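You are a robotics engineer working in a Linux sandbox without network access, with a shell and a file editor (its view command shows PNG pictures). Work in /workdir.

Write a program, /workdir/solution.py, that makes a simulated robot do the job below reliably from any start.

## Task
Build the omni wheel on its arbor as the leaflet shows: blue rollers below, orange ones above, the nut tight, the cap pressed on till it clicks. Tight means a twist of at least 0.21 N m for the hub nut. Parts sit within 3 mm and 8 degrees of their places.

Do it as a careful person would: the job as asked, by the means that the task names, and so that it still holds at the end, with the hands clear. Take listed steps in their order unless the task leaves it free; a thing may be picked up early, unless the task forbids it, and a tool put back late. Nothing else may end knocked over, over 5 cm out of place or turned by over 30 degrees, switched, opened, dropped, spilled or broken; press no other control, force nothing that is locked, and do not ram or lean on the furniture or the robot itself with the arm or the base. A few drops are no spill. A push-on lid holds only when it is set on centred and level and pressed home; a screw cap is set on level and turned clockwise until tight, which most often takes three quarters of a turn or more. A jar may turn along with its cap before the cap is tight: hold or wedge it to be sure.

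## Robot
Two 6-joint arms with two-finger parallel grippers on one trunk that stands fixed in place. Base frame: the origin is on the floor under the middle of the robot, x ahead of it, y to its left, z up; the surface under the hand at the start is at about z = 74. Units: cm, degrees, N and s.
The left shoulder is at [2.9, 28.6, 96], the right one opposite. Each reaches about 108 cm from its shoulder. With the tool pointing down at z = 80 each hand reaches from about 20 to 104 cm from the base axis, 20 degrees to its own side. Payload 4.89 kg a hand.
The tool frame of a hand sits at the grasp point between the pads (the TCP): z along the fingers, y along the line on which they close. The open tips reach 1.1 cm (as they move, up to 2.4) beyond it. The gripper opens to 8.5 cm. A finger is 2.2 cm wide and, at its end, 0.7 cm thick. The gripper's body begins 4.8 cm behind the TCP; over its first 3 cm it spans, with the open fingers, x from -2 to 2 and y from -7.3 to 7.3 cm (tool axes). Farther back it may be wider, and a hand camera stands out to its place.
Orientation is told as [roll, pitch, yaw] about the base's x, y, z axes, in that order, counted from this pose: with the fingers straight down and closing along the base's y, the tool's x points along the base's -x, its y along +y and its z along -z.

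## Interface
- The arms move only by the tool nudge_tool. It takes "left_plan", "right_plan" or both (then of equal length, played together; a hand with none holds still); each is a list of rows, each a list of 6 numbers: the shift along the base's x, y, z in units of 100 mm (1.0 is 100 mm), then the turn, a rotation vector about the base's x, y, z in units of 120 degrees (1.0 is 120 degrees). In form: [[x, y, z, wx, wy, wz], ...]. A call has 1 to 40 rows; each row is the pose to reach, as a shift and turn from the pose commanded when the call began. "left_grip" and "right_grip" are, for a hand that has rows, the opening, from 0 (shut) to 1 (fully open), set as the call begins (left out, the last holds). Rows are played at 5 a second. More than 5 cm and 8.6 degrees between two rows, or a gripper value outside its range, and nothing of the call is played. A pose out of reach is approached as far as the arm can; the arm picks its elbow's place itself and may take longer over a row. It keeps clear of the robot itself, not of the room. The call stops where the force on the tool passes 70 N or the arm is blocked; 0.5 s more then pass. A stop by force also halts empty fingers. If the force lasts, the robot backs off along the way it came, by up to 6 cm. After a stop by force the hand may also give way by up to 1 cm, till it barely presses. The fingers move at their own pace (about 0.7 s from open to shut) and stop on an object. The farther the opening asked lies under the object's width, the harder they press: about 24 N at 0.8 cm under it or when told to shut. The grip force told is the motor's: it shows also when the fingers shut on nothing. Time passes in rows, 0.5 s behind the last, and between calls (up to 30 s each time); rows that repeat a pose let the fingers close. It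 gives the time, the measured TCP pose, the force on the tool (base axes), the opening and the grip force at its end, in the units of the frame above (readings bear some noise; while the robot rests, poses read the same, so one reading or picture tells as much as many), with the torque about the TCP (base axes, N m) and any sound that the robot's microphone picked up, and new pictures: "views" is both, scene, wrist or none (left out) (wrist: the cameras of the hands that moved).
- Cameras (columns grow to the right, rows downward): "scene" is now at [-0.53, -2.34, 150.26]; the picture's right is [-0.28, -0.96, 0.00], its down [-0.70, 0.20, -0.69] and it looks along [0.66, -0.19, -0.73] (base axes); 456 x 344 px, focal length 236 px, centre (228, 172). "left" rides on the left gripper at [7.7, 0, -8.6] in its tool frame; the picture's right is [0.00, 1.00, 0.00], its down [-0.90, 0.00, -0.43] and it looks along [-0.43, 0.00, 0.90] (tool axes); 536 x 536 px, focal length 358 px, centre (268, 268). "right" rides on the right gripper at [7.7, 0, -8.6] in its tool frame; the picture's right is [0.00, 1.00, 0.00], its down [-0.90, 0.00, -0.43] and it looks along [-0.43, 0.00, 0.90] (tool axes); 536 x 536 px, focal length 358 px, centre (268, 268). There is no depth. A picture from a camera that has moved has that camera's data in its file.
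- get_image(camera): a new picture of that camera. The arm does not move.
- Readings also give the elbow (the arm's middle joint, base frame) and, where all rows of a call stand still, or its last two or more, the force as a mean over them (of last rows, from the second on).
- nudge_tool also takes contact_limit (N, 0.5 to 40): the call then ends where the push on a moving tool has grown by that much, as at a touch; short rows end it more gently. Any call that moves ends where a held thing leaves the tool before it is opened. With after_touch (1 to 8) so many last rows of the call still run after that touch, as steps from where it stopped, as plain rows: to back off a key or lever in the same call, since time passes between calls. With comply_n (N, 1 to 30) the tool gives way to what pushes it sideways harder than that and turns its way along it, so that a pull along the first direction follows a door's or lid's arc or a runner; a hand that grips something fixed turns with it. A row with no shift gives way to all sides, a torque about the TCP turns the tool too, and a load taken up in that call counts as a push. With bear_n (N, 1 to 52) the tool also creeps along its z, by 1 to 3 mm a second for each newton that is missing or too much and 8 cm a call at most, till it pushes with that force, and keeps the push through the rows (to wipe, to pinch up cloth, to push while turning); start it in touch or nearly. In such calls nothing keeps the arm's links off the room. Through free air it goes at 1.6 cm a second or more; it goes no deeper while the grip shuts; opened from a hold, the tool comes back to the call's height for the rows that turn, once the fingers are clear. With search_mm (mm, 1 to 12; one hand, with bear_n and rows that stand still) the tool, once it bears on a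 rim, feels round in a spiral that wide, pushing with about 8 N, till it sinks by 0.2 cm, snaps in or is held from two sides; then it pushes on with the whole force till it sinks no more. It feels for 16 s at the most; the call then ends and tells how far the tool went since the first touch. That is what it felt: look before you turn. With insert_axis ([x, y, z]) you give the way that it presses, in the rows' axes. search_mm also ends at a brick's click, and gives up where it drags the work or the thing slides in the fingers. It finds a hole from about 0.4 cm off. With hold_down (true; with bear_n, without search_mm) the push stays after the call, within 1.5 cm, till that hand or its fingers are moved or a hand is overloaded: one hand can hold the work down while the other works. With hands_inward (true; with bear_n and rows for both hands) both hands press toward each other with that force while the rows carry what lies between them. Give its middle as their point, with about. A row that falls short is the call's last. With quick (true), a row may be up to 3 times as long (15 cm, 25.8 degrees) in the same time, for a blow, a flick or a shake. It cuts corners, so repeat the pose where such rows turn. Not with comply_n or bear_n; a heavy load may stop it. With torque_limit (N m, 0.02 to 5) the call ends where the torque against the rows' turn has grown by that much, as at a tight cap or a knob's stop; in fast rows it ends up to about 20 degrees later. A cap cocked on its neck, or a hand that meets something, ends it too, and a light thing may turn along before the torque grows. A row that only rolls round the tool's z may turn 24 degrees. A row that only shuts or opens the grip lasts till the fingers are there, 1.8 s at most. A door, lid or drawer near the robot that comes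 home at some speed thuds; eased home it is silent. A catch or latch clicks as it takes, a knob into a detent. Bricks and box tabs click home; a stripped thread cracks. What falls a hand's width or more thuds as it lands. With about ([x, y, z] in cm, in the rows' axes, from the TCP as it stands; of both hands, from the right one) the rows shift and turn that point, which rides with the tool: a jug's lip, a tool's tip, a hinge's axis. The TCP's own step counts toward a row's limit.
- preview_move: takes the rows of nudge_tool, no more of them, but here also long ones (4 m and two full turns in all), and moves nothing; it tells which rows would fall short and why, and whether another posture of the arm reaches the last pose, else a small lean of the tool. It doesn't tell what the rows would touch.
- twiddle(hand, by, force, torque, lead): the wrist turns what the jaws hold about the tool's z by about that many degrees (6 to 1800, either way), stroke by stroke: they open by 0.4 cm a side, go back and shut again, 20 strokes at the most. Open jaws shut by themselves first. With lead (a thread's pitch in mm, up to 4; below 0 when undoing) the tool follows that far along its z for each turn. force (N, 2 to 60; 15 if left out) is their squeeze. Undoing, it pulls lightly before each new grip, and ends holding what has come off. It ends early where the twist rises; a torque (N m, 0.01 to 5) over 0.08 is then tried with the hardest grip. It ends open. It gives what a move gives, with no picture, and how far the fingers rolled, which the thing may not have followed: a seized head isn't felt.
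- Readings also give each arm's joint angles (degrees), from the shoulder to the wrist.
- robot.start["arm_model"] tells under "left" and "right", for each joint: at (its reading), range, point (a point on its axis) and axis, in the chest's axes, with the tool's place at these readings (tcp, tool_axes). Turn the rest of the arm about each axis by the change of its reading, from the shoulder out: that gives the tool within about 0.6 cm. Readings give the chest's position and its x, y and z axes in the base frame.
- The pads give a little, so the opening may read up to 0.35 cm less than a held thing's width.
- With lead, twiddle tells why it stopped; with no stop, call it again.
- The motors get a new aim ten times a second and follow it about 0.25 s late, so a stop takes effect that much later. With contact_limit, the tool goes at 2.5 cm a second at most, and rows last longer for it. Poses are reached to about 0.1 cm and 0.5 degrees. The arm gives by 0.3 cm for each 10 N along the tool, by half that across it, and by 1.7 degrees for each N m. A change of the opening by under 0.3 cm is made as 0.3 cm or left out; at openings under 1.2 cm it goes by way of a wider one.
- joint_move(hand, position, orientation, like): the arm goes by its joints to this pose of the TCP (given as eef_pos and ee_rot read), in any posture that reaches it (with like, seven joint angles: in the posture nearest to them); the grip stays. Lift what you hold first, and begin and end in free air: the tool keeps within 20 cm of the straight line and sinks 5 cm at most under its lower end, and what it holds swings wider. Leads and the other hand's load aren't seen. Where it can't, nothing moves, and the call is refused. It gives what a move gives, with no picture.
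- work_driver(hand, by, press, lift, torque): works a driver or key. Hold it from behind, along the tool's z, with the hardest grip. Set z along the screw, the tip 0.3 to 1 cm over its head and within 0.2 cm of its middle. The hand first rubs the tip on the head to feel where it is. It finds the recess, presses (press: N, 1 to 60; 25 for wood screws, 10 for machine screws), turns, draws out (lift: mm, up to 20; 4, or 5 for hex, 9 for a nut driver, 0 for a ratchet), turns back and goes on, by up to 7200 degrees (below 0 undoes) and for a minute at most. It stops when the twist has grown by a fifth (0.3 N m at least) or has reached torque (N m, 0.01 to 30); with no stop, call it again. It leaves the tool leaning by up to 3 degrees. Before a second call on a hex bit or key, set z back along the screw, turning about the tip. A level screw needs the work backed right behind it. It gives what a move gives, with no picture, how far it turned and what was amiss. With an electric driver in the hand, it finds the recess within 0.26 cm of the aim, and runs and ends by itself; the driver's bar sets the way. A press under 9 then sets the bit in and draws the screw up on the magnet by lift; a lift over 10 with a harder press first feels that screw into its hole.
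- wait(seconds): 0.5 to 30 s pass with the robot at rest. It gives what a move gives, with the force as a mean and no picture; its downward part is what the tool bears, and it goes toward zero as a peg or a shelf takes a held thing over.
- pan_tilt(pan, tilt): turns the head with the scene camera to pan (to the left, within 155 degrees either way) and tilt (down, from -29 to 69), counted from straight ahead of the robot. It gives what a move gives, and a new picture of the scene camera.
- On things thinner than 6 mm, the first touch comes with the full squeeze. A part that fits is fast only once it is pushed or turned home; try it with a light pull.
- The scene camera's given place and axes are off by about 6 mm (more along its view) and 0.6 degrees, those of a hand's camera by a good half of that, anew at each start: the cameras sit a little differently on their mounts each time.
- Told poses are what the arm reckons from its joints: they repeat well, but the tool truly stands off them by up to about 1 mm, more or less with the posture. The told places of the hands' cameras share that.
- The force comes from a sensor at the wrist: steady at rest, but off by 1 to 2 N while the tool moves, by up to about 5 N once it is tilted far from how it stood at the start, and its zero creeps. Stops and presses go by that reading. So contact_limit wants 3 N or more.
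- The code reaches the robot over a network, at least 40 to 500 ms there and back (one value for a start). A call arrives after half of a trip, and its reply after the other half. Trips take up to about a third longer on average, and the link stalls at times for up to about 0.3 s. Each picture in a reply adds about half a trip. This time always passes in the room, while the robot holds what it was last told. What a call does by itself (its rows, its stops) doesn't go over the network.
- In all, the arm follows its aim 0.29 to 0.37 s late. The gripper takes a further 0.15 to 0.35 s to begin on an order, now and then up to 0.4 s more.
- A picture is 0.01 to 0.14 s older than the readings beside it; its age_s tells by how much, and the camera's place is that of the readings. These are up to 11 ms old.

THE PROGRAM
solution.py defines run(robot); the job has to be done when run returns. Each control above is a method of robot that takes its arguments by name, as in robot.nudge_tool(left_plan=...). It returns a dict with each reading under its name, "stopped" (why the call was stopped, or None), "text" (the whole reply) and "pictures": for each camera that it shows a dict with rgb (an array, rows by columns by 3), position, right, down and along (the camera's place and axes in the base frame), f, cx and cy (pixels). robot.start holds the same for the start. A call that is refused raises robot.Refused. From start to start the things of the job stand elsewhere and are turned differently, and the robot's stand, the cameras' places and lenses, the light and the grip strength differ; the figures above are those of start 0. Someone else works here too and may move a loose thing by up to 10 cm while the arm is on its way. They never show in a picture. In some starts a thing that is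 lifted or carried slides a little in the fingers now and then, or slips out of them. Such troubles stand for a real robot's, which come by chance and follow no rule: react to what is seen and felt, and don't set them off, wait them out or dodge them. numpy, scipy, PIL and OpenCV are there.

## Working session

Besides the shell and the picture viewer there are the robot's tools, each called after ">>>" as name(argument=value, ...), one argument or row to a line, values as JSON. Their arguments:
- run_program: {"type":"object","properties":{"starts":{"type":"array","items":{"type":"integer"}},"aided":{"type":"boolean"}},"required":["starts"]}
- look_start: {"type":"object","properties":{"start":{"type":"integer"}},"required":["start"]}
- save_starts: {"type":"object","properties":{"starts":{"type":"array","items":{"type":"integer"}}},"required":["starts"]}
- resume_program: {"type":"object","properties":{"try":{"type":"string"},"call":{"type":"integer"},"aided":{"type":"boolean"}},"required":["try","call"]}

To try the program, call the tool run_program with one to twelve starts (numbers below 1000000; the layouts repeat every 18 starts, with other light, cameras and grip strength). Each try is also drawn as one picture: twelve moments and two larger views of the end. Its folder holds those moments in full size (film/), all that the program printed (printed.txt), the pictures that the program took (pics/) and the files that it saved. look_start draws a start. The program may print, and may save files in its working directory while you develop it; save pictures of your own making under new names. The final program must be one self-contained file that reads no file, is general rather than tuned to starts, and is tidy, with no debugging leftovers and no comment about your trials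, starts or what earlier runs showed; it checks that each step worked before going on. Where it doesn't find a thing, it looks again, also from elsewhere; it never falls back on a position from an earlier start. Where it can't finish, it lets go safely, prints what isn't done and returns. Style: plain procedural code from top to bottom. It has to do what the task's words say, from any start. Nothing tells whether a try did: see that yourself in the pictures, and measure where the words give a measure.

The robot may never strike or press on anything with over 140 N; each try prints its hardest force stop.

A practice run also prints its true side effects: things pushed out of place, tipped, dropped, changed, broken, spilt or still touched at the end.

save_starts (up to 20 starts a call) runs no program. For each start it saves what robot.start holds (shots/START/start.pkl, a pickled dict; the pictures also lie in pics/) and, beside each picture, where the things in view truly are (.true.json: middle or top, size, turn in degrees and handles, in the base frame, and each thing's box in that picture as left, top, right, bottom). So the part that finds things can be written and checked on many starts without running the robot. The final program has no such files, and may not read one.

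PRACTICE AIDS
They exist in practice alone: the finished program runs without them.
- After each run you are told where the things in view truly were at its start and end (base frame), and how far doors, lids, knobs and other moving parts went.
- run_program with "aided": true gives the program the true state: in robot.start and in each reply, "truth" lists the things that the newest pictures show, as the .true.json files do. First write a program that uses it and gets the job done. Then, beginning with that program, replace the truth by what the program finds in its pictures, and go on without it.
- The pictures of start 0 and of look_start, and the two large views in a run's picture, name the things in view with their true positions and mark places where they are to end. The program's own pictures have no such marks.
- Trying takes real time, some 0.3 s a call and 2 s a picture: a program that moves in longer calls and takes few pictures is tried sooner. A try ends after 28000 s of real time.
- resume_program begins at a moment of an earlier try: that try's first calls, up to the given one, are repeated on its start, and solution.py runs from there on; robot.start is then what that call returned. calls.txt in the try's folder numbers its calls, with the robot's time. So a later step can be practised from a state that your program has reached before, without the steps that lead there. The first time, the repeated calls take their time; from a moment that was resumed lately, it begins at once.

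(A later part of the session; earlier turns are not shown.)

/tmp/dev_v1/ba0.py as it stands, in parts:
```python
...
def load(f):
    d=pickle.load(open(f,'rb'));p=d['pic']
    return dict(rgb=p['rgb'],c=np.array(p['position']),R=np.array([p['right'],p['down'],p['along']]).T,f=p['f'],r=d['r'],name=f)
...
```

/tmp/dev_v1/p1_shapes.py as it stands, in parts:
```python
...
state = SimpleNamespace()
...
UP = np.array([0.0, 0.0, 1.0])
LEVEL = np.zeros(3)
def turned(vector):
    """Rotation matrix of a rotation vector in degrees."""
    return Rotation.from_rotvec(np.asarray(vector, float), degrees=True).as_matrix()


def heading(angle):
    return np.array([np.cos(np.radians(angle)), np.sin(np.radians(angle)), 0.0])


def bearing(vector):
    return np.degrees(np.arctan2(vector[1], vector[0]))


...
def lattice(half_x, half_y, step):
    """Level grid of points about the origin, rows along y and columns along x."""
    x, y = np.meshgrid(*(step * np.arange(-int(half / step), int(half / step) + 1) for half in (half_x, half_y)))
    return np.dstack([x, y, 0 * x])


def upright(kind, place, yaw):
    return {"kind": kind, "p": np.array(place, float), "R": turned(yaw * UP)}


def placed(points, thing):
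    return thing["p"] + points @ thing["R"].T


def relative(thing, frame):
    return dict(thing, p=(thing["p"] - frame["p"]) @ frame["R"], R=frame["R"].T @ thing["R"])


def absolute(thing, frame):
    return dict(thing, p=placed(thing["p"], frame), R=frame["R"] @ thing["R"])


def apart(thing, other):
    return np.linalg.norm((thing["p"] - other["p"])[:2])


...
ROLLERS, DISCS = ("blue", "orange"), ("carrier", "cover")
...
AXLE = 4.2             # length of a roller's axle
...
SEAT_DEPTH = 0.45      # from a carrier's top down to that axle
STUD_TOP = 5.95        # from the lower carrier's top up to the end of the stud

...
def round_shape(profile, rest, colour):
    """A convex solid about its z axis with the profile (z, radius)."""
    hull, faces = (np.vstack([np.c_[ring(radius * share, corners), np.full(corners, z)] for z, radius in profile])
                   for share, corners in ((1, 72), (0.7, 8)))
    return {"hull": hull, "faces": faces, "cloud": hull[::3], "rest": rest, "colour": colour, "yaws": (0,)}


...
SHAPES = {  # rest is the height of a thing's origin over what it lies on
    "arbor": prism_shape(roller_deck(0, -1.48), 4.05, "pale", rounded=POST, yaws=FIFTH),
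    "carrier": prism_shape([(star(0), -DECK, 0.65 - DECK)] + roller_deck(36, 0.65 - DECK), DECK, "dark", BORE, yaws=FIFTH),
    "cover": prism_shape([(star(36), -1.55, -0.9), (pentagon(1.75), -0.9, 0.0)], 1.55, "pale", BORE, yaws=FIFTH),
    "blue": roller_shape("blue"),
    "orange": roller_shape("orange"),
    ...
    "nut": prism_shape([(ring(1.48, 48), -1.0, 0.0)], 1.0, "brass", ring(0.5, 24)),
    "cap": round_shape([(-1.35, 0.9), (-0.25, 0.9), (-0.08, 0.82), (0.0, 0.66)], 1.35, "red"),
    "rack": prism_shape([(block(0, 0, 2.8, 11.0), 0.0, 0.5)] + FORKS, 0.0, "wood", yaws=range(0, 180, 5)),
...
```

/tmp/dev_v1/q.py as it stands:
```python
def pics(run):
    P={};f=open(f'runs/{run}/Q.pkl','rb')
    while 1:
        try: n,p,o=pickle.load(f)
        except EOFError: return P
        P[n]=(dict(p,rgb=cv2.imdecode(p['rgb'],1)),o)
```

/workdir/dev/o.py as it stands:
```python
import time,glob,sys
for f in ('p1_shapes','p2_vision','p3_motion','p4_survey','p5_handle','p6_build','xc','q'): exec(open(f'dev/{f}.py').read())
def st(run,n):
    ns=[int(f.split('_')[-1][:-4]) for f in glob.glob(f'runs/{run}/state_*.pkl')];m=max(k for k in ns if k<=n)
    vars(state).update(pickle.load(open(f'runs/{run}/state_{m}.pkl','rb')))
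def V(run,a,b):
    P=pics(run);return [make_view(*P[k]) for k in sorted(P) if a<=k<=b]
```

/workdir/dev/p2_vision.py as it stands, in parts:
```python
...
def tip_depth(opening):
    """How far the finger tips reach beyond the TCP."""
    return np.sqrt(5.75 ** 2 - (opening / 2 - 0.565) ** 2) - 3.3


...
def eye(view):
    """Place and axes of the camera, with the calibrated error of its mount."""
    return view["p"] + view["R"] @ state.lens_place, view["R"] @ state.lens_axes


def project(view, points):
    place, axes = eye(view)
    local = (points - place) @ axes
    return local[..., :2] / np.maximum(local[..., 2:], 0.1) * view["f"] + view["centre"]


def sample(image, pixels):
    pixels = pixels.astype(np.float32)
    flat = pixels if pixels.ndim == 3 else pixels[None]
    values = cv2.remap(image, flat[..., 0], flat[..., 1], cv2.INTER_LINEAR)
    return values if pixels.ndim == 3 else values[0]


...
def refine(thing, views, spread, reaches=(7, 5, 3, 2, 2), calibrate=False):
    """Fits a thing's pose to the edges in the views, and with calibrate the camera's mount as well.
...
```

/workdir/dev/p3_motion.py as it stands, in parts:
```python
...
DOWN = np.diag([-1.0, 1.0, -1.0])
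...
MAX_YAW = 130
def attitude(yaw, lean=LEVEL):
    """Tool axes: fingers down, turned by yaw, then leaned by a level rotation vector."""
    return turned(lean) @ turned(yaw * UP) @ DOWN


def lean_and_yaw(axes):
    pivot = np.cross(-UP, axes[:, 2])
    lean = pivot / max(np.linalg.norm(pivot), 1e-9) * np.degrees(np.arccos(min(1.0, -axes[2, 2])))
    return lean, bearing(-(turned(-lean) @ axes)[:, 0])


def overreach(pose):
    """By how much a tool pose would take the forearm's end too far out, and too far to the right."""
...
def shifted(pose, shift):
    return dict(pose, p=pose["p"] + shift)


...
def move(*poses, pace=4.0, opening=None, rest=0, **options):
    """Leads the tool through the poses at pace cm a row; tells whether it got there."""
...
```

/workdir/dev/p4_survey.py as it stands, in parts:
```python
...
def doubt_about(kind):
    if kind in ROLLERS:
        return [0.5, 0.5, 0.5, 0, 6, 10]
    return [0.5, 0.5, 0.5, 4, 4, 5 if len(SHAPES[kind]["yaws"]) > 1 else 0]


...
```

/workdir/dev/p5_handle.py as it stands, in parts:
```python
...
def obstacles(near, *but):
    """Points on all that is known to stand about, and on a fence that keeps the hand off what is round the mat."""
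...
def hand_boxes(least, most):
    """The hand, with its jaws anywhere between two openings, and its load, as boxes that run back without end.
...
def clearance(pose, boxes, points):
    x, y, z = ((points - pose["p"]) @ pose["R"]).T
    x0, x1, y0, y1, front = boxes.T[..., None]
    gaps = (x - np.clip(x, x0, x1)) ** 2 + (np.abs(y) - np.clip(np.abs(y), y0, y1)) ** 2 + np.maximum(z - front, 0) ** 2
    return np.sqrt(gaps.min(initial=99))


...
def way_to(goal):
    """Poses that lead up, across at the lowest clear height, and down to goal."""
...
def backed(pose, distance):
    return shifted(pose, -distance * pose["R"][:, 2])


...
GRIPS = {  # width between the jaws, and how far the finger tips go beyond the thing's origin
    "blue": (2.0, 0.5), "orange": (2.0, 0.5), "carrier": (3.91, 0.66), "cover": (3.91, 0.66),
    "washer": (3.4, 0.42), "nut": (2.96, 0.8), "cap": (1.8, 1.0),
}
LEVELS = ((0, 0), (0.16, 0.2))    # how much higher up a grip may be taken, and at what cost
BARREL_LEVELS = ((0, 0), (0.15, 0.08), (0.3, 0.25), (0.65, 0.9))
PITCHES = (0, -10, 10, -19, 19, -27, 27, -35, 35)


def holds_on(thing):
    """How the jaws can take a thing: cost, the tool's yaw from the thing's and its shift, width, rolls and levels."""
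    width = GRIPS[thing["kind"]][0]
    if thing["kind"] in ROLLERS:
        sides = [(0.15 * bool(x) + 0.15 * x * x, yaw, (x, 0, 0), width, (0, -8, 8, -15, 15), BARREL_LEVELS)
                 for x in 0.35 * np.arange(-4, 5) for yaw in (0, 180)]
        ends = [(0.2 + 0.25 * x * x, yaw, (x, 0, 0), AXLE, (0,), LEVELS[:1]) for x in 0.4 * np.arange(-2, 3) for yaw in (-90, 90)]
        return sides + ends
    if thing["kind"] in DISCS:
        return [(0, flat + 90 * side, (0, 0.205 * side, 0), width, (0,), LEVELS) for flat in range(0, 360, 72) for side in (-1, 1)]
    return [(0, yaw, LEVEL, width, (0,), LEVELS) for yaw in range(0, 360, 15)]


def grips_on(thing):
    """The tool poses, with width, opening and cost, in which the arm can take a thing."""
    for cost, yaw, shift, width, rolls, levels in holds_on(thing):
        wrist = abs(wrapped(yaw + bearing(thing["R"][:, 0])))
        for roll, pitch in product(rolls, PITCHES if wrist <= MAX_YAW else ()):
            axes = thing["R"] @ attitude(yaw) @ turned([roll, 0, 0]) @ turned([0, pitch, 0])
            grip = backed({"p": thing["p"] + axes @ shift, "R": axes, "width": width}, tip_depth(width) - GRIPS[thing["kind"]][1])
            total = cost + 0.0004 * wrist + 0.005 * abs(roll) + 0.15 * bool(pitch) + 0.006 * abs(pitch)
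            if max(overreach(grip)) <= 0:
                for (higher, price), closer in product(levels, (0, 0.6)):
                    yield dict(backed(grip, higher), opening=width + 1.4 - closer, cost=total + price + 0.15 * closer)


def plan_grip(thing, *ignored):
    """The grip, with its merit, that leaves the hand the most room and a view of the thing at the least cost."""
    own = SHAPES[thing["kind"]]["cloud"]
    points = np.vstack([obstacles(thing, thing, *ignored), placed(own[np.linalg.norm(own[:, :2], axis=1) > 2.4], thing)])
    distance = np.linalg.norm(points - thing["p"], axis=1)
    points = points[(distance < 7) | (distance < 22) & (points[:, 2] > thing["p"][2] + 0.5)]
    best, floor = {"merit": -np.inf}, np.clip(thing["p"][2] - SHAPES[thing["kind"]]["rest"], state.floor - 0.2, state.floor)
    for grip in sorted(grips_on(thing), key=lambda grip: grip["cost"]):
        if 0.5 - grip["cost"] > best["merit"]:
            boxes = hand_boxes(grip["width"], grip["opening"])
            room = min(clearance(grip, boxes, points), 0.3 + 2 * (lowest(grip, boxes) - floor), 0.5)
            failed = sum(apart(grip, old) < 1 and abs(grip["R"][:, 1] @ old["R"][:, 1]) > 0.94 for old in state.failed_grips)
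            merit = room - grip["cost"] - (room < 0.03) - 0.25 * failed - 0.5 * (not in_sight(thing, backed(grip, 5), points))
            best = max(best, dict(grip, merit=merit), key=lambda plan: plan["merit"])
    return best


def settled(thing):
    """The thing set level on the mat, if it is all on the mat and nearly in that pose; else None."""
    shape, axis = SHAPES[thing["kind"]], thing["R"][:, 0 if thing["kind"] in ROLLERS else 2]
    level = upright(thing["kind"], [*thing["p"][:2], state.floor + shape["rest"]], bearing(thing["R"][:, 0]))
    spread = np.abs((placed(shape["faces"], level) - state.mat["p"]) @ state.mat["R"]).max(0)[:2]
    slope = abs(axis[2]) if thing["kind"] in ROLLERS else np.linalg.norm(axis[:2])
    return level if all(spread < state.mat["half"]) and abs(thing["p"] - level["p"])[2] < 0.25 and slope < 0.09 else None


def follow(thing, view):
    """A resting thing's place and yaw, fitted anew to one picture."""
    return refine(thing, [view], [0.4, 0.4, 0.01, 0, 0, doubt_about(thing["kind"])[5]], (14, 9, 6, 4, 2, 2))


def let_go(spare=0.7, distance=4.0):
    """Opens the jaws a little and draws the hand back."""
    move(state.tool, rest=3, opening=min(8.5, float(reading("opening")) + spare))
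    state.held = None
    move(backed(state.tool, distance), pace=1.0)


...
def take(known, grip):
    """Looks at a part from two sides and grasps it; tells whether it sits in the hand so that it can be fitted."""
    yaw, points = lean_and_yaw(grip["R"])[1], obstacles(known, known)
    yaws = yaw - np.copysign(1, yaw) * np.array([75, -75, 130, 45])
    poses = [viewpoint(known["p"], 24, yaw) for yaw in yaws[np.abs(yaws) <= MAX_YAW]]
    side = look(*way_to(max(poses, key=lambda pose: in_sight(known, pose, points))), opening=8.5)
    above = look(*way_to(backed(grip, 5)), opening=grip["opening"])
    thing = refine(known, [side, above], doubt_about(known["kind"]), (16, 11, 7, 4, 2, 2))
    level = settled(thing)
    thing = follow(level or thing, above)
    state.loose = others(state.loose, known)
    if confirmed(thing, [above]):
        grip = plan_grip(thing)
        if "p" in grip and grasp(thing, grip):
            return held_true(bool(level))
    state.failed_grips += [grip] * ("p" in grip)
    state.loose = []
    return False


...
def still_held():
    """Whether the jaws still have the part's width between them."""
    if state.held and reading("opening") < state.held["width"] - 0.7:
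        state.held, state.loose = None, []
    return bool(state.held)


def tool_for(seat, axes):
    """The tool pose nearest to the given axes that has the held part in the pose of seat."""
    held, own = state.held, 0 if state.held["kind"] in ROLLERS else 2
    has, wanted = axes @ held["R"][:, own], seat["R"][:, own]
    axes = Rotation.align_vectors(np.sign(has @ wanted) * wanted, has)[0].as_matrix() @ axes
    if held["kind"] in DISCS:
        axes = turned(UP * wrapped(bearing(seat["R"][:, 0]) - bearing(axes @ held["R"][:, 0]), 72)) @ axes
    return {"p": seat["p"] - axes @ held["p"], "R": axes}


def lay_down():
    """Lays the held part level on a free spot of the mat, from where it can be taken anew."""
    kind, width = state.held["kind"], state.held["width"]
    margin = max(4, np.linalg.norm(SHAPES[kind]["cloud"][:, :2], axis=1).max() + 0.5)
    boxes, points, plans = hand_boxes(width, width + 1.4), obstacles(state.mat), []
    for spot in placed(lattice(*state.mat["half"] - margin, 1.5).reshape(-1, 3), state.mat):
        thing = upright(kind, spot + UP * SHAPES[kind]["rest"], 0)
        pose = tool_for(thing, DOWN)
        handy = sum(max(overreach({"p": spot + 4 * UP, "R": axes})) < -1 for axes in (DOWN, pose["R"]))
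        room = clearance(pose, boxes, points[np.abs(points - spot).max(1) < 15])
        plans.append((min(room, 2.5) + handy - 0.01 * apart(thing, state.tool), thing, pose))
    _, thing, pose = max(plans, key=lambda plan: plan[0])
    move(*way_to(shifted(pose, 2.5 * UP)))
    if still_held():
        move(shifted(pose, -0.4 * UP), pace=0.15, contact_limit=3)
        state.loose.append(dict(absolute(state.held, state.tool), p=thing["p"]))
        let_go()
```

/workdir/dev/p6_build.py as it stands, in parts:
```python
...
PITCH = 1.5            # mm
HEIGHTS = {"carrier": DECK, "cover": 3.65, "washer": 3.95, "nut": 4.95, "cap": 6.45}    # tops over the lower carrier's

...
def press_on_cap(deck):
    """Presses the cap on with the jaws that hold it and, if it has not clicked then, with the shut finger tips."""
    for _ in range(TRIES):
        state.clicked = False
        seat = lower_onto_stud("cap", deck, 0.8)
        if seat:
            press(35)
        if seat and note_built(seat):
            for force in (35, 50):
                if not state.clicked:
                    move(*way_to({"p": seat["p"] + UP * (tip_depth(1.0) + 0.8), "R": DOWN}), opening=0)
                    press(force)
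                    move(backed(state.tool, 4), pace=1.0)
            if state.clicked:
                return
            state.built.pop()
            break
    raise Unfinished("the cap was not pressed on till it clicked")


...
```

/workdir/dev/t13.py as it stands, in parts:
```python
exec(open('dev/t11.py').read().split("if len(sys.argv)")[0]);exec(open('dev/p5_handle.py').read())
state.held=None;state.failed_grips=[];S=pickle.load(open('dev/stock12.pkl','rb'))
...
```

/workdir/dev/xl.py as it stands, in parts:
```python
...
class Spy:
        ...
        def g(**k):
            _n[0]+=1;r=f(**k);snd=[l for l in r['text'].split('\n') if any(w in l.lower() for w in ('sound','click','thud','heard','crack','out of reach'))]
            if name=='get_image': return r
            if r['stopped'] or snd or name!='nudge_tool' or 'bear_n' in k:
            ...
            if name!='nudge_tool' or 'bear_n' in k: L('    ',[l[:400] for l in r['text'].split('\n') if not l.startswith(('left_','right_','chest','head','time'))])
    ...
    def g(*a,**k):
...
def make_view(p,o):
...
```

View /workdir/view/a.png

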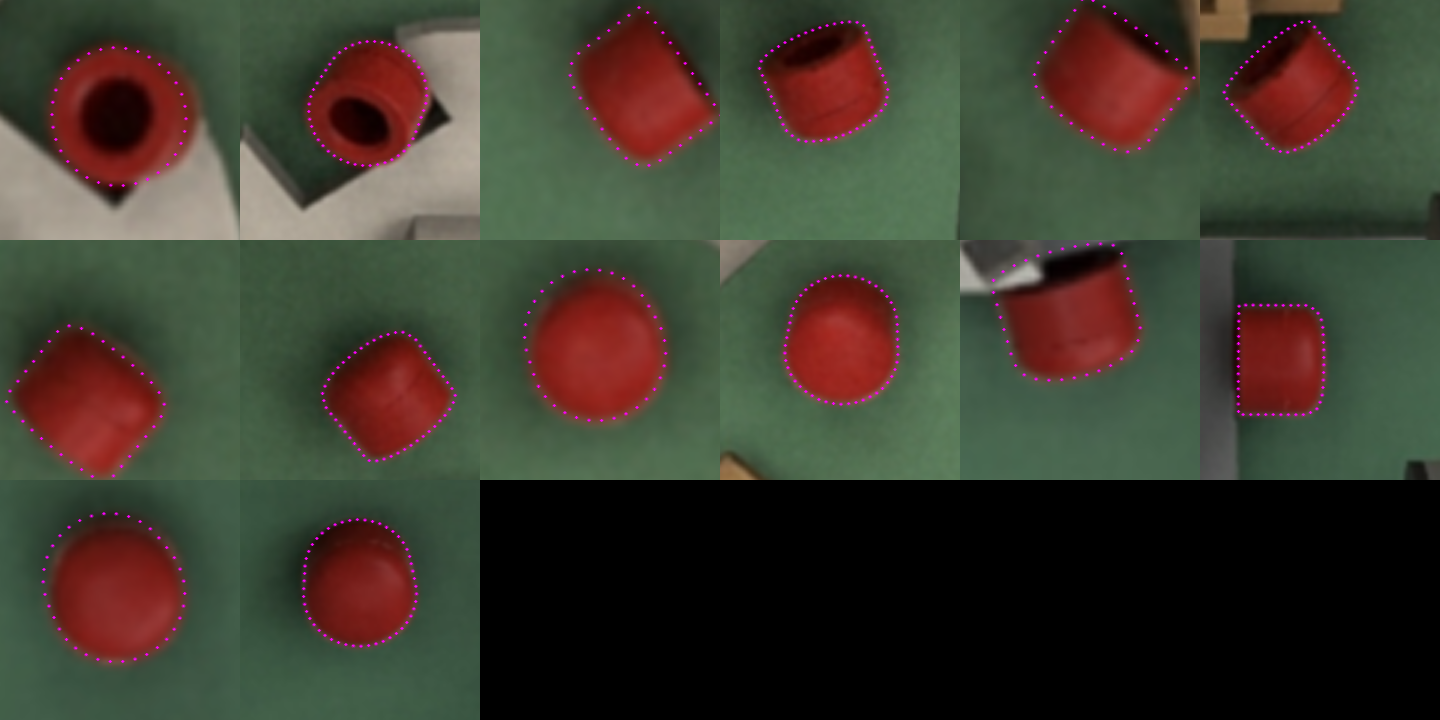

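```bash
cd /workdir; python3 - <<'E'
def sub(path,a,b):
    s=open(path).read();assert s.count(a)==1,(path,a,s.count(a));open(path,'w').write(s.replace(a,b))
sub('dev/p4_survey.py','[0.5, 0.5, 0.5, 4, 4, 5 if','[0.5, 0.5, 0.5, 2, 2, 5 if')
sub('dev/p1_shapes.py','round_shape([(-1.35, 0.9), (-0.25, 0.9), (-0.08, 0.82), (0.0, 0.66)], 1.35, "red")','round_shape([(-CAP, 0.9), (CAP - 0.25, 0.9), (CAP - 0.08, 0.82), (CAP, 0.66)], CAP, "red")')
sub('dev/p1_shapes.py','''STUD_TOP = 5.95 ''','''CAP = 0.675            # half the cap's height
STUD_TOP = 5.95 ''')
p='dev/p6_build.py'
sub(p,'''"cap": 6.45}    # tops over the lower carrier's''','''"cap": 5.78}    # origins over the lower carrier's top''')
sub(p,'UP * (tip_depth(1.0) + 0.8)','UP * (CAP + tip_depth(0) + 0.6)')
p='dev/p5_handle.py'
sub(p,'"cap": (1.8, 1.0)','"cap": (1.8, 0.35)')
s=open(p).read()
i,j=s.index('LEVELS = ((0, 0)'),s.index('def plan_grip')
s=s[:i]+'''LEVELS = ((0, 0), (0.16, 0.2))    # how much higher up a grip may be taken, and at what cost
BARREL_LEVELS = ((0, 0), (0.15, 0.08), (0.3, 0.25), (0.65, 0.9))
TILTS = [(0, pitch, 0.15 * bool(pitch) + 0.006 * abs(pitch)) for pitch in (0, -10, 10, -19, 19, -27, 27, -35, 35)]
BARREL_TILTS = [(roll, pitch, cost + 0.005 * abs(roll)) for roll in (0, -8, 8, -15, 15) for _, pitch, cost in TILTS]
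MAX_LEAN = 38


def holds_on(thing):
    """How the jaws can take a thing: cost, the tool's yaw from the thing's and its shift, width, tilts and levels."""
    width, slant = GRIPS[thing["kind"]][0], np.degrees(np.arccos(min(1.0, thing["R"][2, 2])))
    if thing["kind"] in ROLLERS:
        sides = [(0.15 * bool(x) + 0.15 * x * x, yaw, (x, 0, 0), width, BARREL_TILTS, BARREL_LEVELS)
                 for x in 0.35 * np.arange(-4, 5) for yaw in (0, 180)]
        ends = [(0.2 + 0.25 * x * x, yaw, (x, 0, 0), AXLE, TILTS, LEVELS[:1]) for x in 0.4 * np.arange(-2, 3) for yaw in (-90, 90)]
        return sides + ends
    if thing["kind"] in DISCS:
        return [(0, flat + 90 * side, (0, 0.205 * side, 0), width, TILTS, LEVELS) for flat in range(0, 360, 72) for side in (-1, 1)]
    if slant > 45:    # a toppled part is taken from as near its top as the hand can lean
        tilts = [(0, side * (slant - lean), 0.5 - 0.017 * lean) for lean in (0, 12, 19, 26, 33) for side in (-1, 1)]
        return [(0, yaw, (x, 0, 0), width, tilts, LEVELS[:1]) for yaw in range(0, 360, 10) for x in (0, -0.45, 0.45)]
    return [(0, yaw, LEVEL, width, TILTS, LEVELS) for yaw in range(0, 360, 15)]


def grips_on(thing):
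    """The tool poses, with width, opening and cost, in which the arm can take a thing."""
    for cost, yaw, shift, width, tilts, levels in holds_on(thing):
        for roll, pitch, price in tilts:
            axes = thing["R"] @ attitude(yaw) @ turned([roll, 0, 0]) @ turned([0, pitch, 0])
            grip = backed({"p": thing["p"] + axes @ shift, "R": axes, "width": width}, tip_depth(width) - GRIPS[thing["kind"]][1])
            wrist = abs(bearing(-axes[:, 0]))
            if wrist <= MAX_YAW and -axes[2, 2] >= np.cos(np.radians(MAX_LEAN)) and max(overreach(grip)) <= 0:
                for (higher, more), closer in product(levels, (0, 0.6)):
                    total = cost + price + more + 0.15 * closer + 0.0004 * wrist
                    yield dict(backed(grip, higher), opening=width + 1.4 - closer, cost=total)


'''+s[j:]
s=s.replace('''    slope = abs(axis[2]) if thing["kind"] in ROLLERS else np.linalg.norm(axis[:2])
''','''    slope = abs(axis[2]) if thing["kind"] in ROLLERS else np.linalg.norm(axis - UP)
''')
s=s.replace('''def follow(thing, view):''','''def mouth_votes(cap, view):
    """How many of the cap's ends in a picture look as they should, less those that do not: only its mouth is dark."""
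    value, sight = view["hsv"][..., 2], eye(view)[0] - cap["p"]
    body = np.median(sample(value, project(view, placed(SHAPES["cap"]["faces"], cap))))
    facing = sight @ cap["R"][:, 2] / np.linalg.norm(sight)
    dark = sample(value, project(view, placed(np.sign(facing) * CAP * UP[None], cap)))[0] < 0.45 * body
    return (abs(facing) > 0.12) * (1 if dark == (facing < 0) else -1)


def posture_of(cap, views):
    """The cap as it lies: upright, on its side or on its head."""
    postures = [LEVEL, 180 * heading(0)] + [90 * heading(way) for way in range(0, 360, 45)]
    fits = [refine(dict(cap, R=turned(lean)), views, [0.5, 0.5, 0.5, 12, 12, 0], CLOSING_IN) for lean in postures]
    best = max(fits, key=lambda fit: fit["support"] + 0.1 * (fit["R"][2, 2] > 0.9) + 0.1 * sum(mouth_votes(fit, view) for view in views))
    return best if best["R"][2, 2] < 0.96 else dict(best, R=np.eye(3))


def follow(thing, view):''')
s=s.replace('''    thing = refine(known, [side, above], doubt_about(known["kind"]), (16, 11, 7, 4, 2, 2))
''','''    thing = posture_of(known, [side, above]) if known["kind"] == "cap" else known
    thing = refine(thing, [side, above], doubt_about(thing["kind"]), CLOSING_IN)
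''')
s=s.replace('''MAX_LEAN = 38
''','''MAX_LEAN = 38
CLOSING_IN = (16, 11, 7, 4, 2, 2)    # how far, in pixels, edges are looked for from one round of a fit to the next
''')
s=s.replace('''    axes = Rotation.align_vectors(np.sign(has @ wanted) * wanted, has)[0].as_matrix() @ axes
''','''    if held["kind"] in ROLLERS and has @ wanted < 0:
        wanted = -wanted
    lean, yaw = lean_and_yaw(Rotation.align_vectors(wanted, has)[0].as_matrix() @ axes)
    axes = attitude(yaw, lean * MAX_LEAN / max(MAX_LEAN, np.linalg.norm(lean)))
''').replace('''that has the held part in the pose of seat."""''','''that has the held part in the pose of seat, as far as the hand can lean."""''')
i=s.index('def lay_down')
s=s[:i]+'''def lay_down():
    """Lays the held part on a free spot of the mat, from where it can be taken anew."""
    kind, width = state.held["kind"], state.held["width"]
    margin = max(4, np.linalg.norm(SHAPES[kind]["cloud"][:, :2], axis=1).max() + 0.5)
    boxes, points, plans = hand_boxes(width, width + 1.4), obstacles(state.mat), []
    hold = tool_for(upright(kind, SHAPES[kind]["rest"] * UP, 0), DOWN)
    for spot in placed(lattice(*state.mat["half"] - margin, 1.5).reshape(-1, 3), state.mat):
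        pose = shifted(hold, spot)
        handy = sum(max(overreach(shifted(each, 2 * UP))) < -1 for each in (pose, {"p": spot + 2 * UP, "R": DOWN}))
        room = clearance(pose, boxes, points[np.abs(points - spot).max(1) < 15])
        plans.append((min(room, 2.5) + handy - 0.01 * apart(pose, state.tool), pose))
    pose = max(plans, key=lambda plan: plan[0])[1]
    move(*way_to(shifted(pose, 2.5 * UP)))
    if still_held():
        move(shifted(pose, -0.4 * UP), pace=0.15, contact_limit=3)
        laid = absolute(state.held, pose)
        state.loose.append(upright(kind, laid["p"], bearing(laid["R"][:, 0])))
        let_go()
'''
open(p,'w').write(s)
E
cat > dev/t21.py <<'E'
exec(open('dev/o.py').read());import re
def test(t,vs,tag):
    postures = [LEVEL, 180 * heading(0)] + [90 * heading(way) for way in range(0, 360, 45)]
    F=[refine(dict(t, R=turned(lean)), vs, [0.5, 0.5, 0.5, 12, 12, 0], CLOSING_IN) for lean in postures]
    M=[(f["support"] + 0.1 * (f["R"][2, 2] > 0.9) + 0.1 * sum(mouth_votes(f, v) for v in vs),f) for f in F];M.sort(key=lambda m:-m[0]);b=M[0][1]
    o=[m for m in M if m[1]['R'][:,2]@b['R'][:,2]<.8][0]
    th=refine(posture_of(t,vs),vs,doubt_about('cap'),CLOSING_IN);state.failed_grips=[];state.held=None;state.loose=[];g=plan_grip(settled(th) or th)
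    print(tag,' '.join('%.2f/%.0f,%.0f'%(m,np.degrees(np.arccos(f['R'][2,2])),bearing(f['R'][:,2])) for m,f in (M[0],o)),'z%.2f'%(th['p'][2]-state.floor),bool(settled(th)),'grip m%.2f lean %.0f rel %.0f'%(g['merit'],np.linalg.norm(lean_and_yaw(g['R'])[0]),np.degrees(np.arccos(-relative(th,g)['R'][2,2]))))
for run in ('017_start16','017_start35'):
    st(run,31);P=pics(run)
    for kind,t,ns,tr in pickle.load(open(f'runs/{run}/R.pkl','rb')):
        if kind=='cap': test(shifted(t,-CAP*UP),[make_view(*P[n]) for n in ns],'tilt %d'%tr[0]['tilt'])
for run in sorted(glob.glob('runs/01[45]_*')):
    run=run[5:];m=re.findall(r'#(\d+) +fit2 cap \[([^]]*)\]',open(f'runs/{run}/log.txt').read())
    if m:
        n=int(m[0][0]);st(run,n);P=pics(run);test(upright('cap',np.array(m[0][1].split(),float)-CAP*UP+[.2,-.2,0],0),[make_view(*P[k]) for k in (n-2,n)],run)
E
python3 dev/t21.py
```

```text
tilt 155 1.03/168,64 0.94/74,152 z0.72 False grip m0.40 lean 33 rel 135
tilt 88 0.97/83,21 0.86/97,-159 z0.89 False grip m0.55 lean 33 rel 50
tilt 88 0.96/84,39 0.82/97,-141 z1.01 False grip m-0.11 lean 15 rel 84
tilt 90 1.00/95,-144 0.89/20,-133 z0.92 False grip m0.51 lean 33 rel 62
tilt 90 0.89/91,89 0.60/27,-148 z0.92 False grip m0.33 lean 33 rel 58
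014_start1 1.18/6,-175 0.76/79,-176 z0.58 True grip m0.50 lean 0 rel 4
014_start2 1.14/7,-165 0.77/81,-176 z0.64 True grip m0.50 lean 0 rel 3
014_start4 1.13/7,-174 0.77/82,-169 z0.60 True grip m0.49 lean 0 rel 3
014_start8 1.15/5,166 0.82/78,144 z0.62 True grip m0.50 lean 0 rel 3
014_start9 1.10/7,-171 0.84/80,-176 z0.58 True grip m0.50 lean 0 rel 3
015_start18 1.15/6,-171 0.86/80,-177 z0.60 True grip m0.50 lean 0 rel 4
015_start23 1.15/7,174 0.88/80,-178 z0.61 True grip m0.50 lean 0 rel 3
015_start24 1.06/5,180 0.76/78,-172 z0.56 True grip m0.39 lean 0 rel 3
015_start25 1.07/5,174 0.82/78,-180 z0.58 True grip m0.50 lean 0 rel 3
015_start30 1.06/7,-161 0.77/80,174 z0.63 True grip m0.50 lean 0 rel 3
015_start31 1.11/5,179 0.83/79,-170 z0.45 True grip m-0.15 lean 10 rel 9
015_start32 1.15/6,-178 0.86/80,-179 z0.62 True grip m0.50 lean 0 rel 3
015_start33 1.10/6,174 0.79/79,174 z0.64 True grip m0.49 lean 0 rel 3
015_start34 1.11/7,-176 0.73/80,178 z0.58 True grip m0.50 lean 0 rel 4
```

```bash
cd /workdir; ls; ls dev; wc -l dev/p*.py; cat dev/build.sh
```

```text
__pycache__
dev
pics
runs
shots
solution.py
start0
view
ba0.py
base.py
build.sh
cal0.pkl
cal12.pkl
dbg.py
lg.sh
m.py
meas.py
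meas2.py
mont.py
o.py
old_p1.py
old_p2.py
p1_shapes.py
p2_vision.py
p3_motion.py
p4_survey.py
p5_handle.py
p6_build.py
q.py
stock12.pkl
sum.py
t1.py
t10.py
t11.py
t12.py
t13.py
t14.py
t15.py
t16.py
t17.py
t18.py
t19.py
t2.py
t20.py
t21.py
t3.py
t4.py
t5.py
t6.py
t7.py
t8.py
t9.py
truth.pkl
v.py
v2.py
x0.npy
x1.py
x2.py
x3.py
x4.py
x5.py
x6.py
x7.py
xc.py
xl.py
  172 dev/p1_shapes.py
  272 dev/p2_vision.py
  100 dev/p3_motion.py
  129 dev/p4_survey.py
  283 dev/p5_handle.py
  230 dev/p6_build.py
 1186 total
#!/bin/bash
# usage: build.sh parts...
cd /workdir; out=""; for p in "$@"; do out="$out dev/$p.py"; done; cat $out > solution.py; python3 -m py_compile solution.py && wc -l solution.py
```

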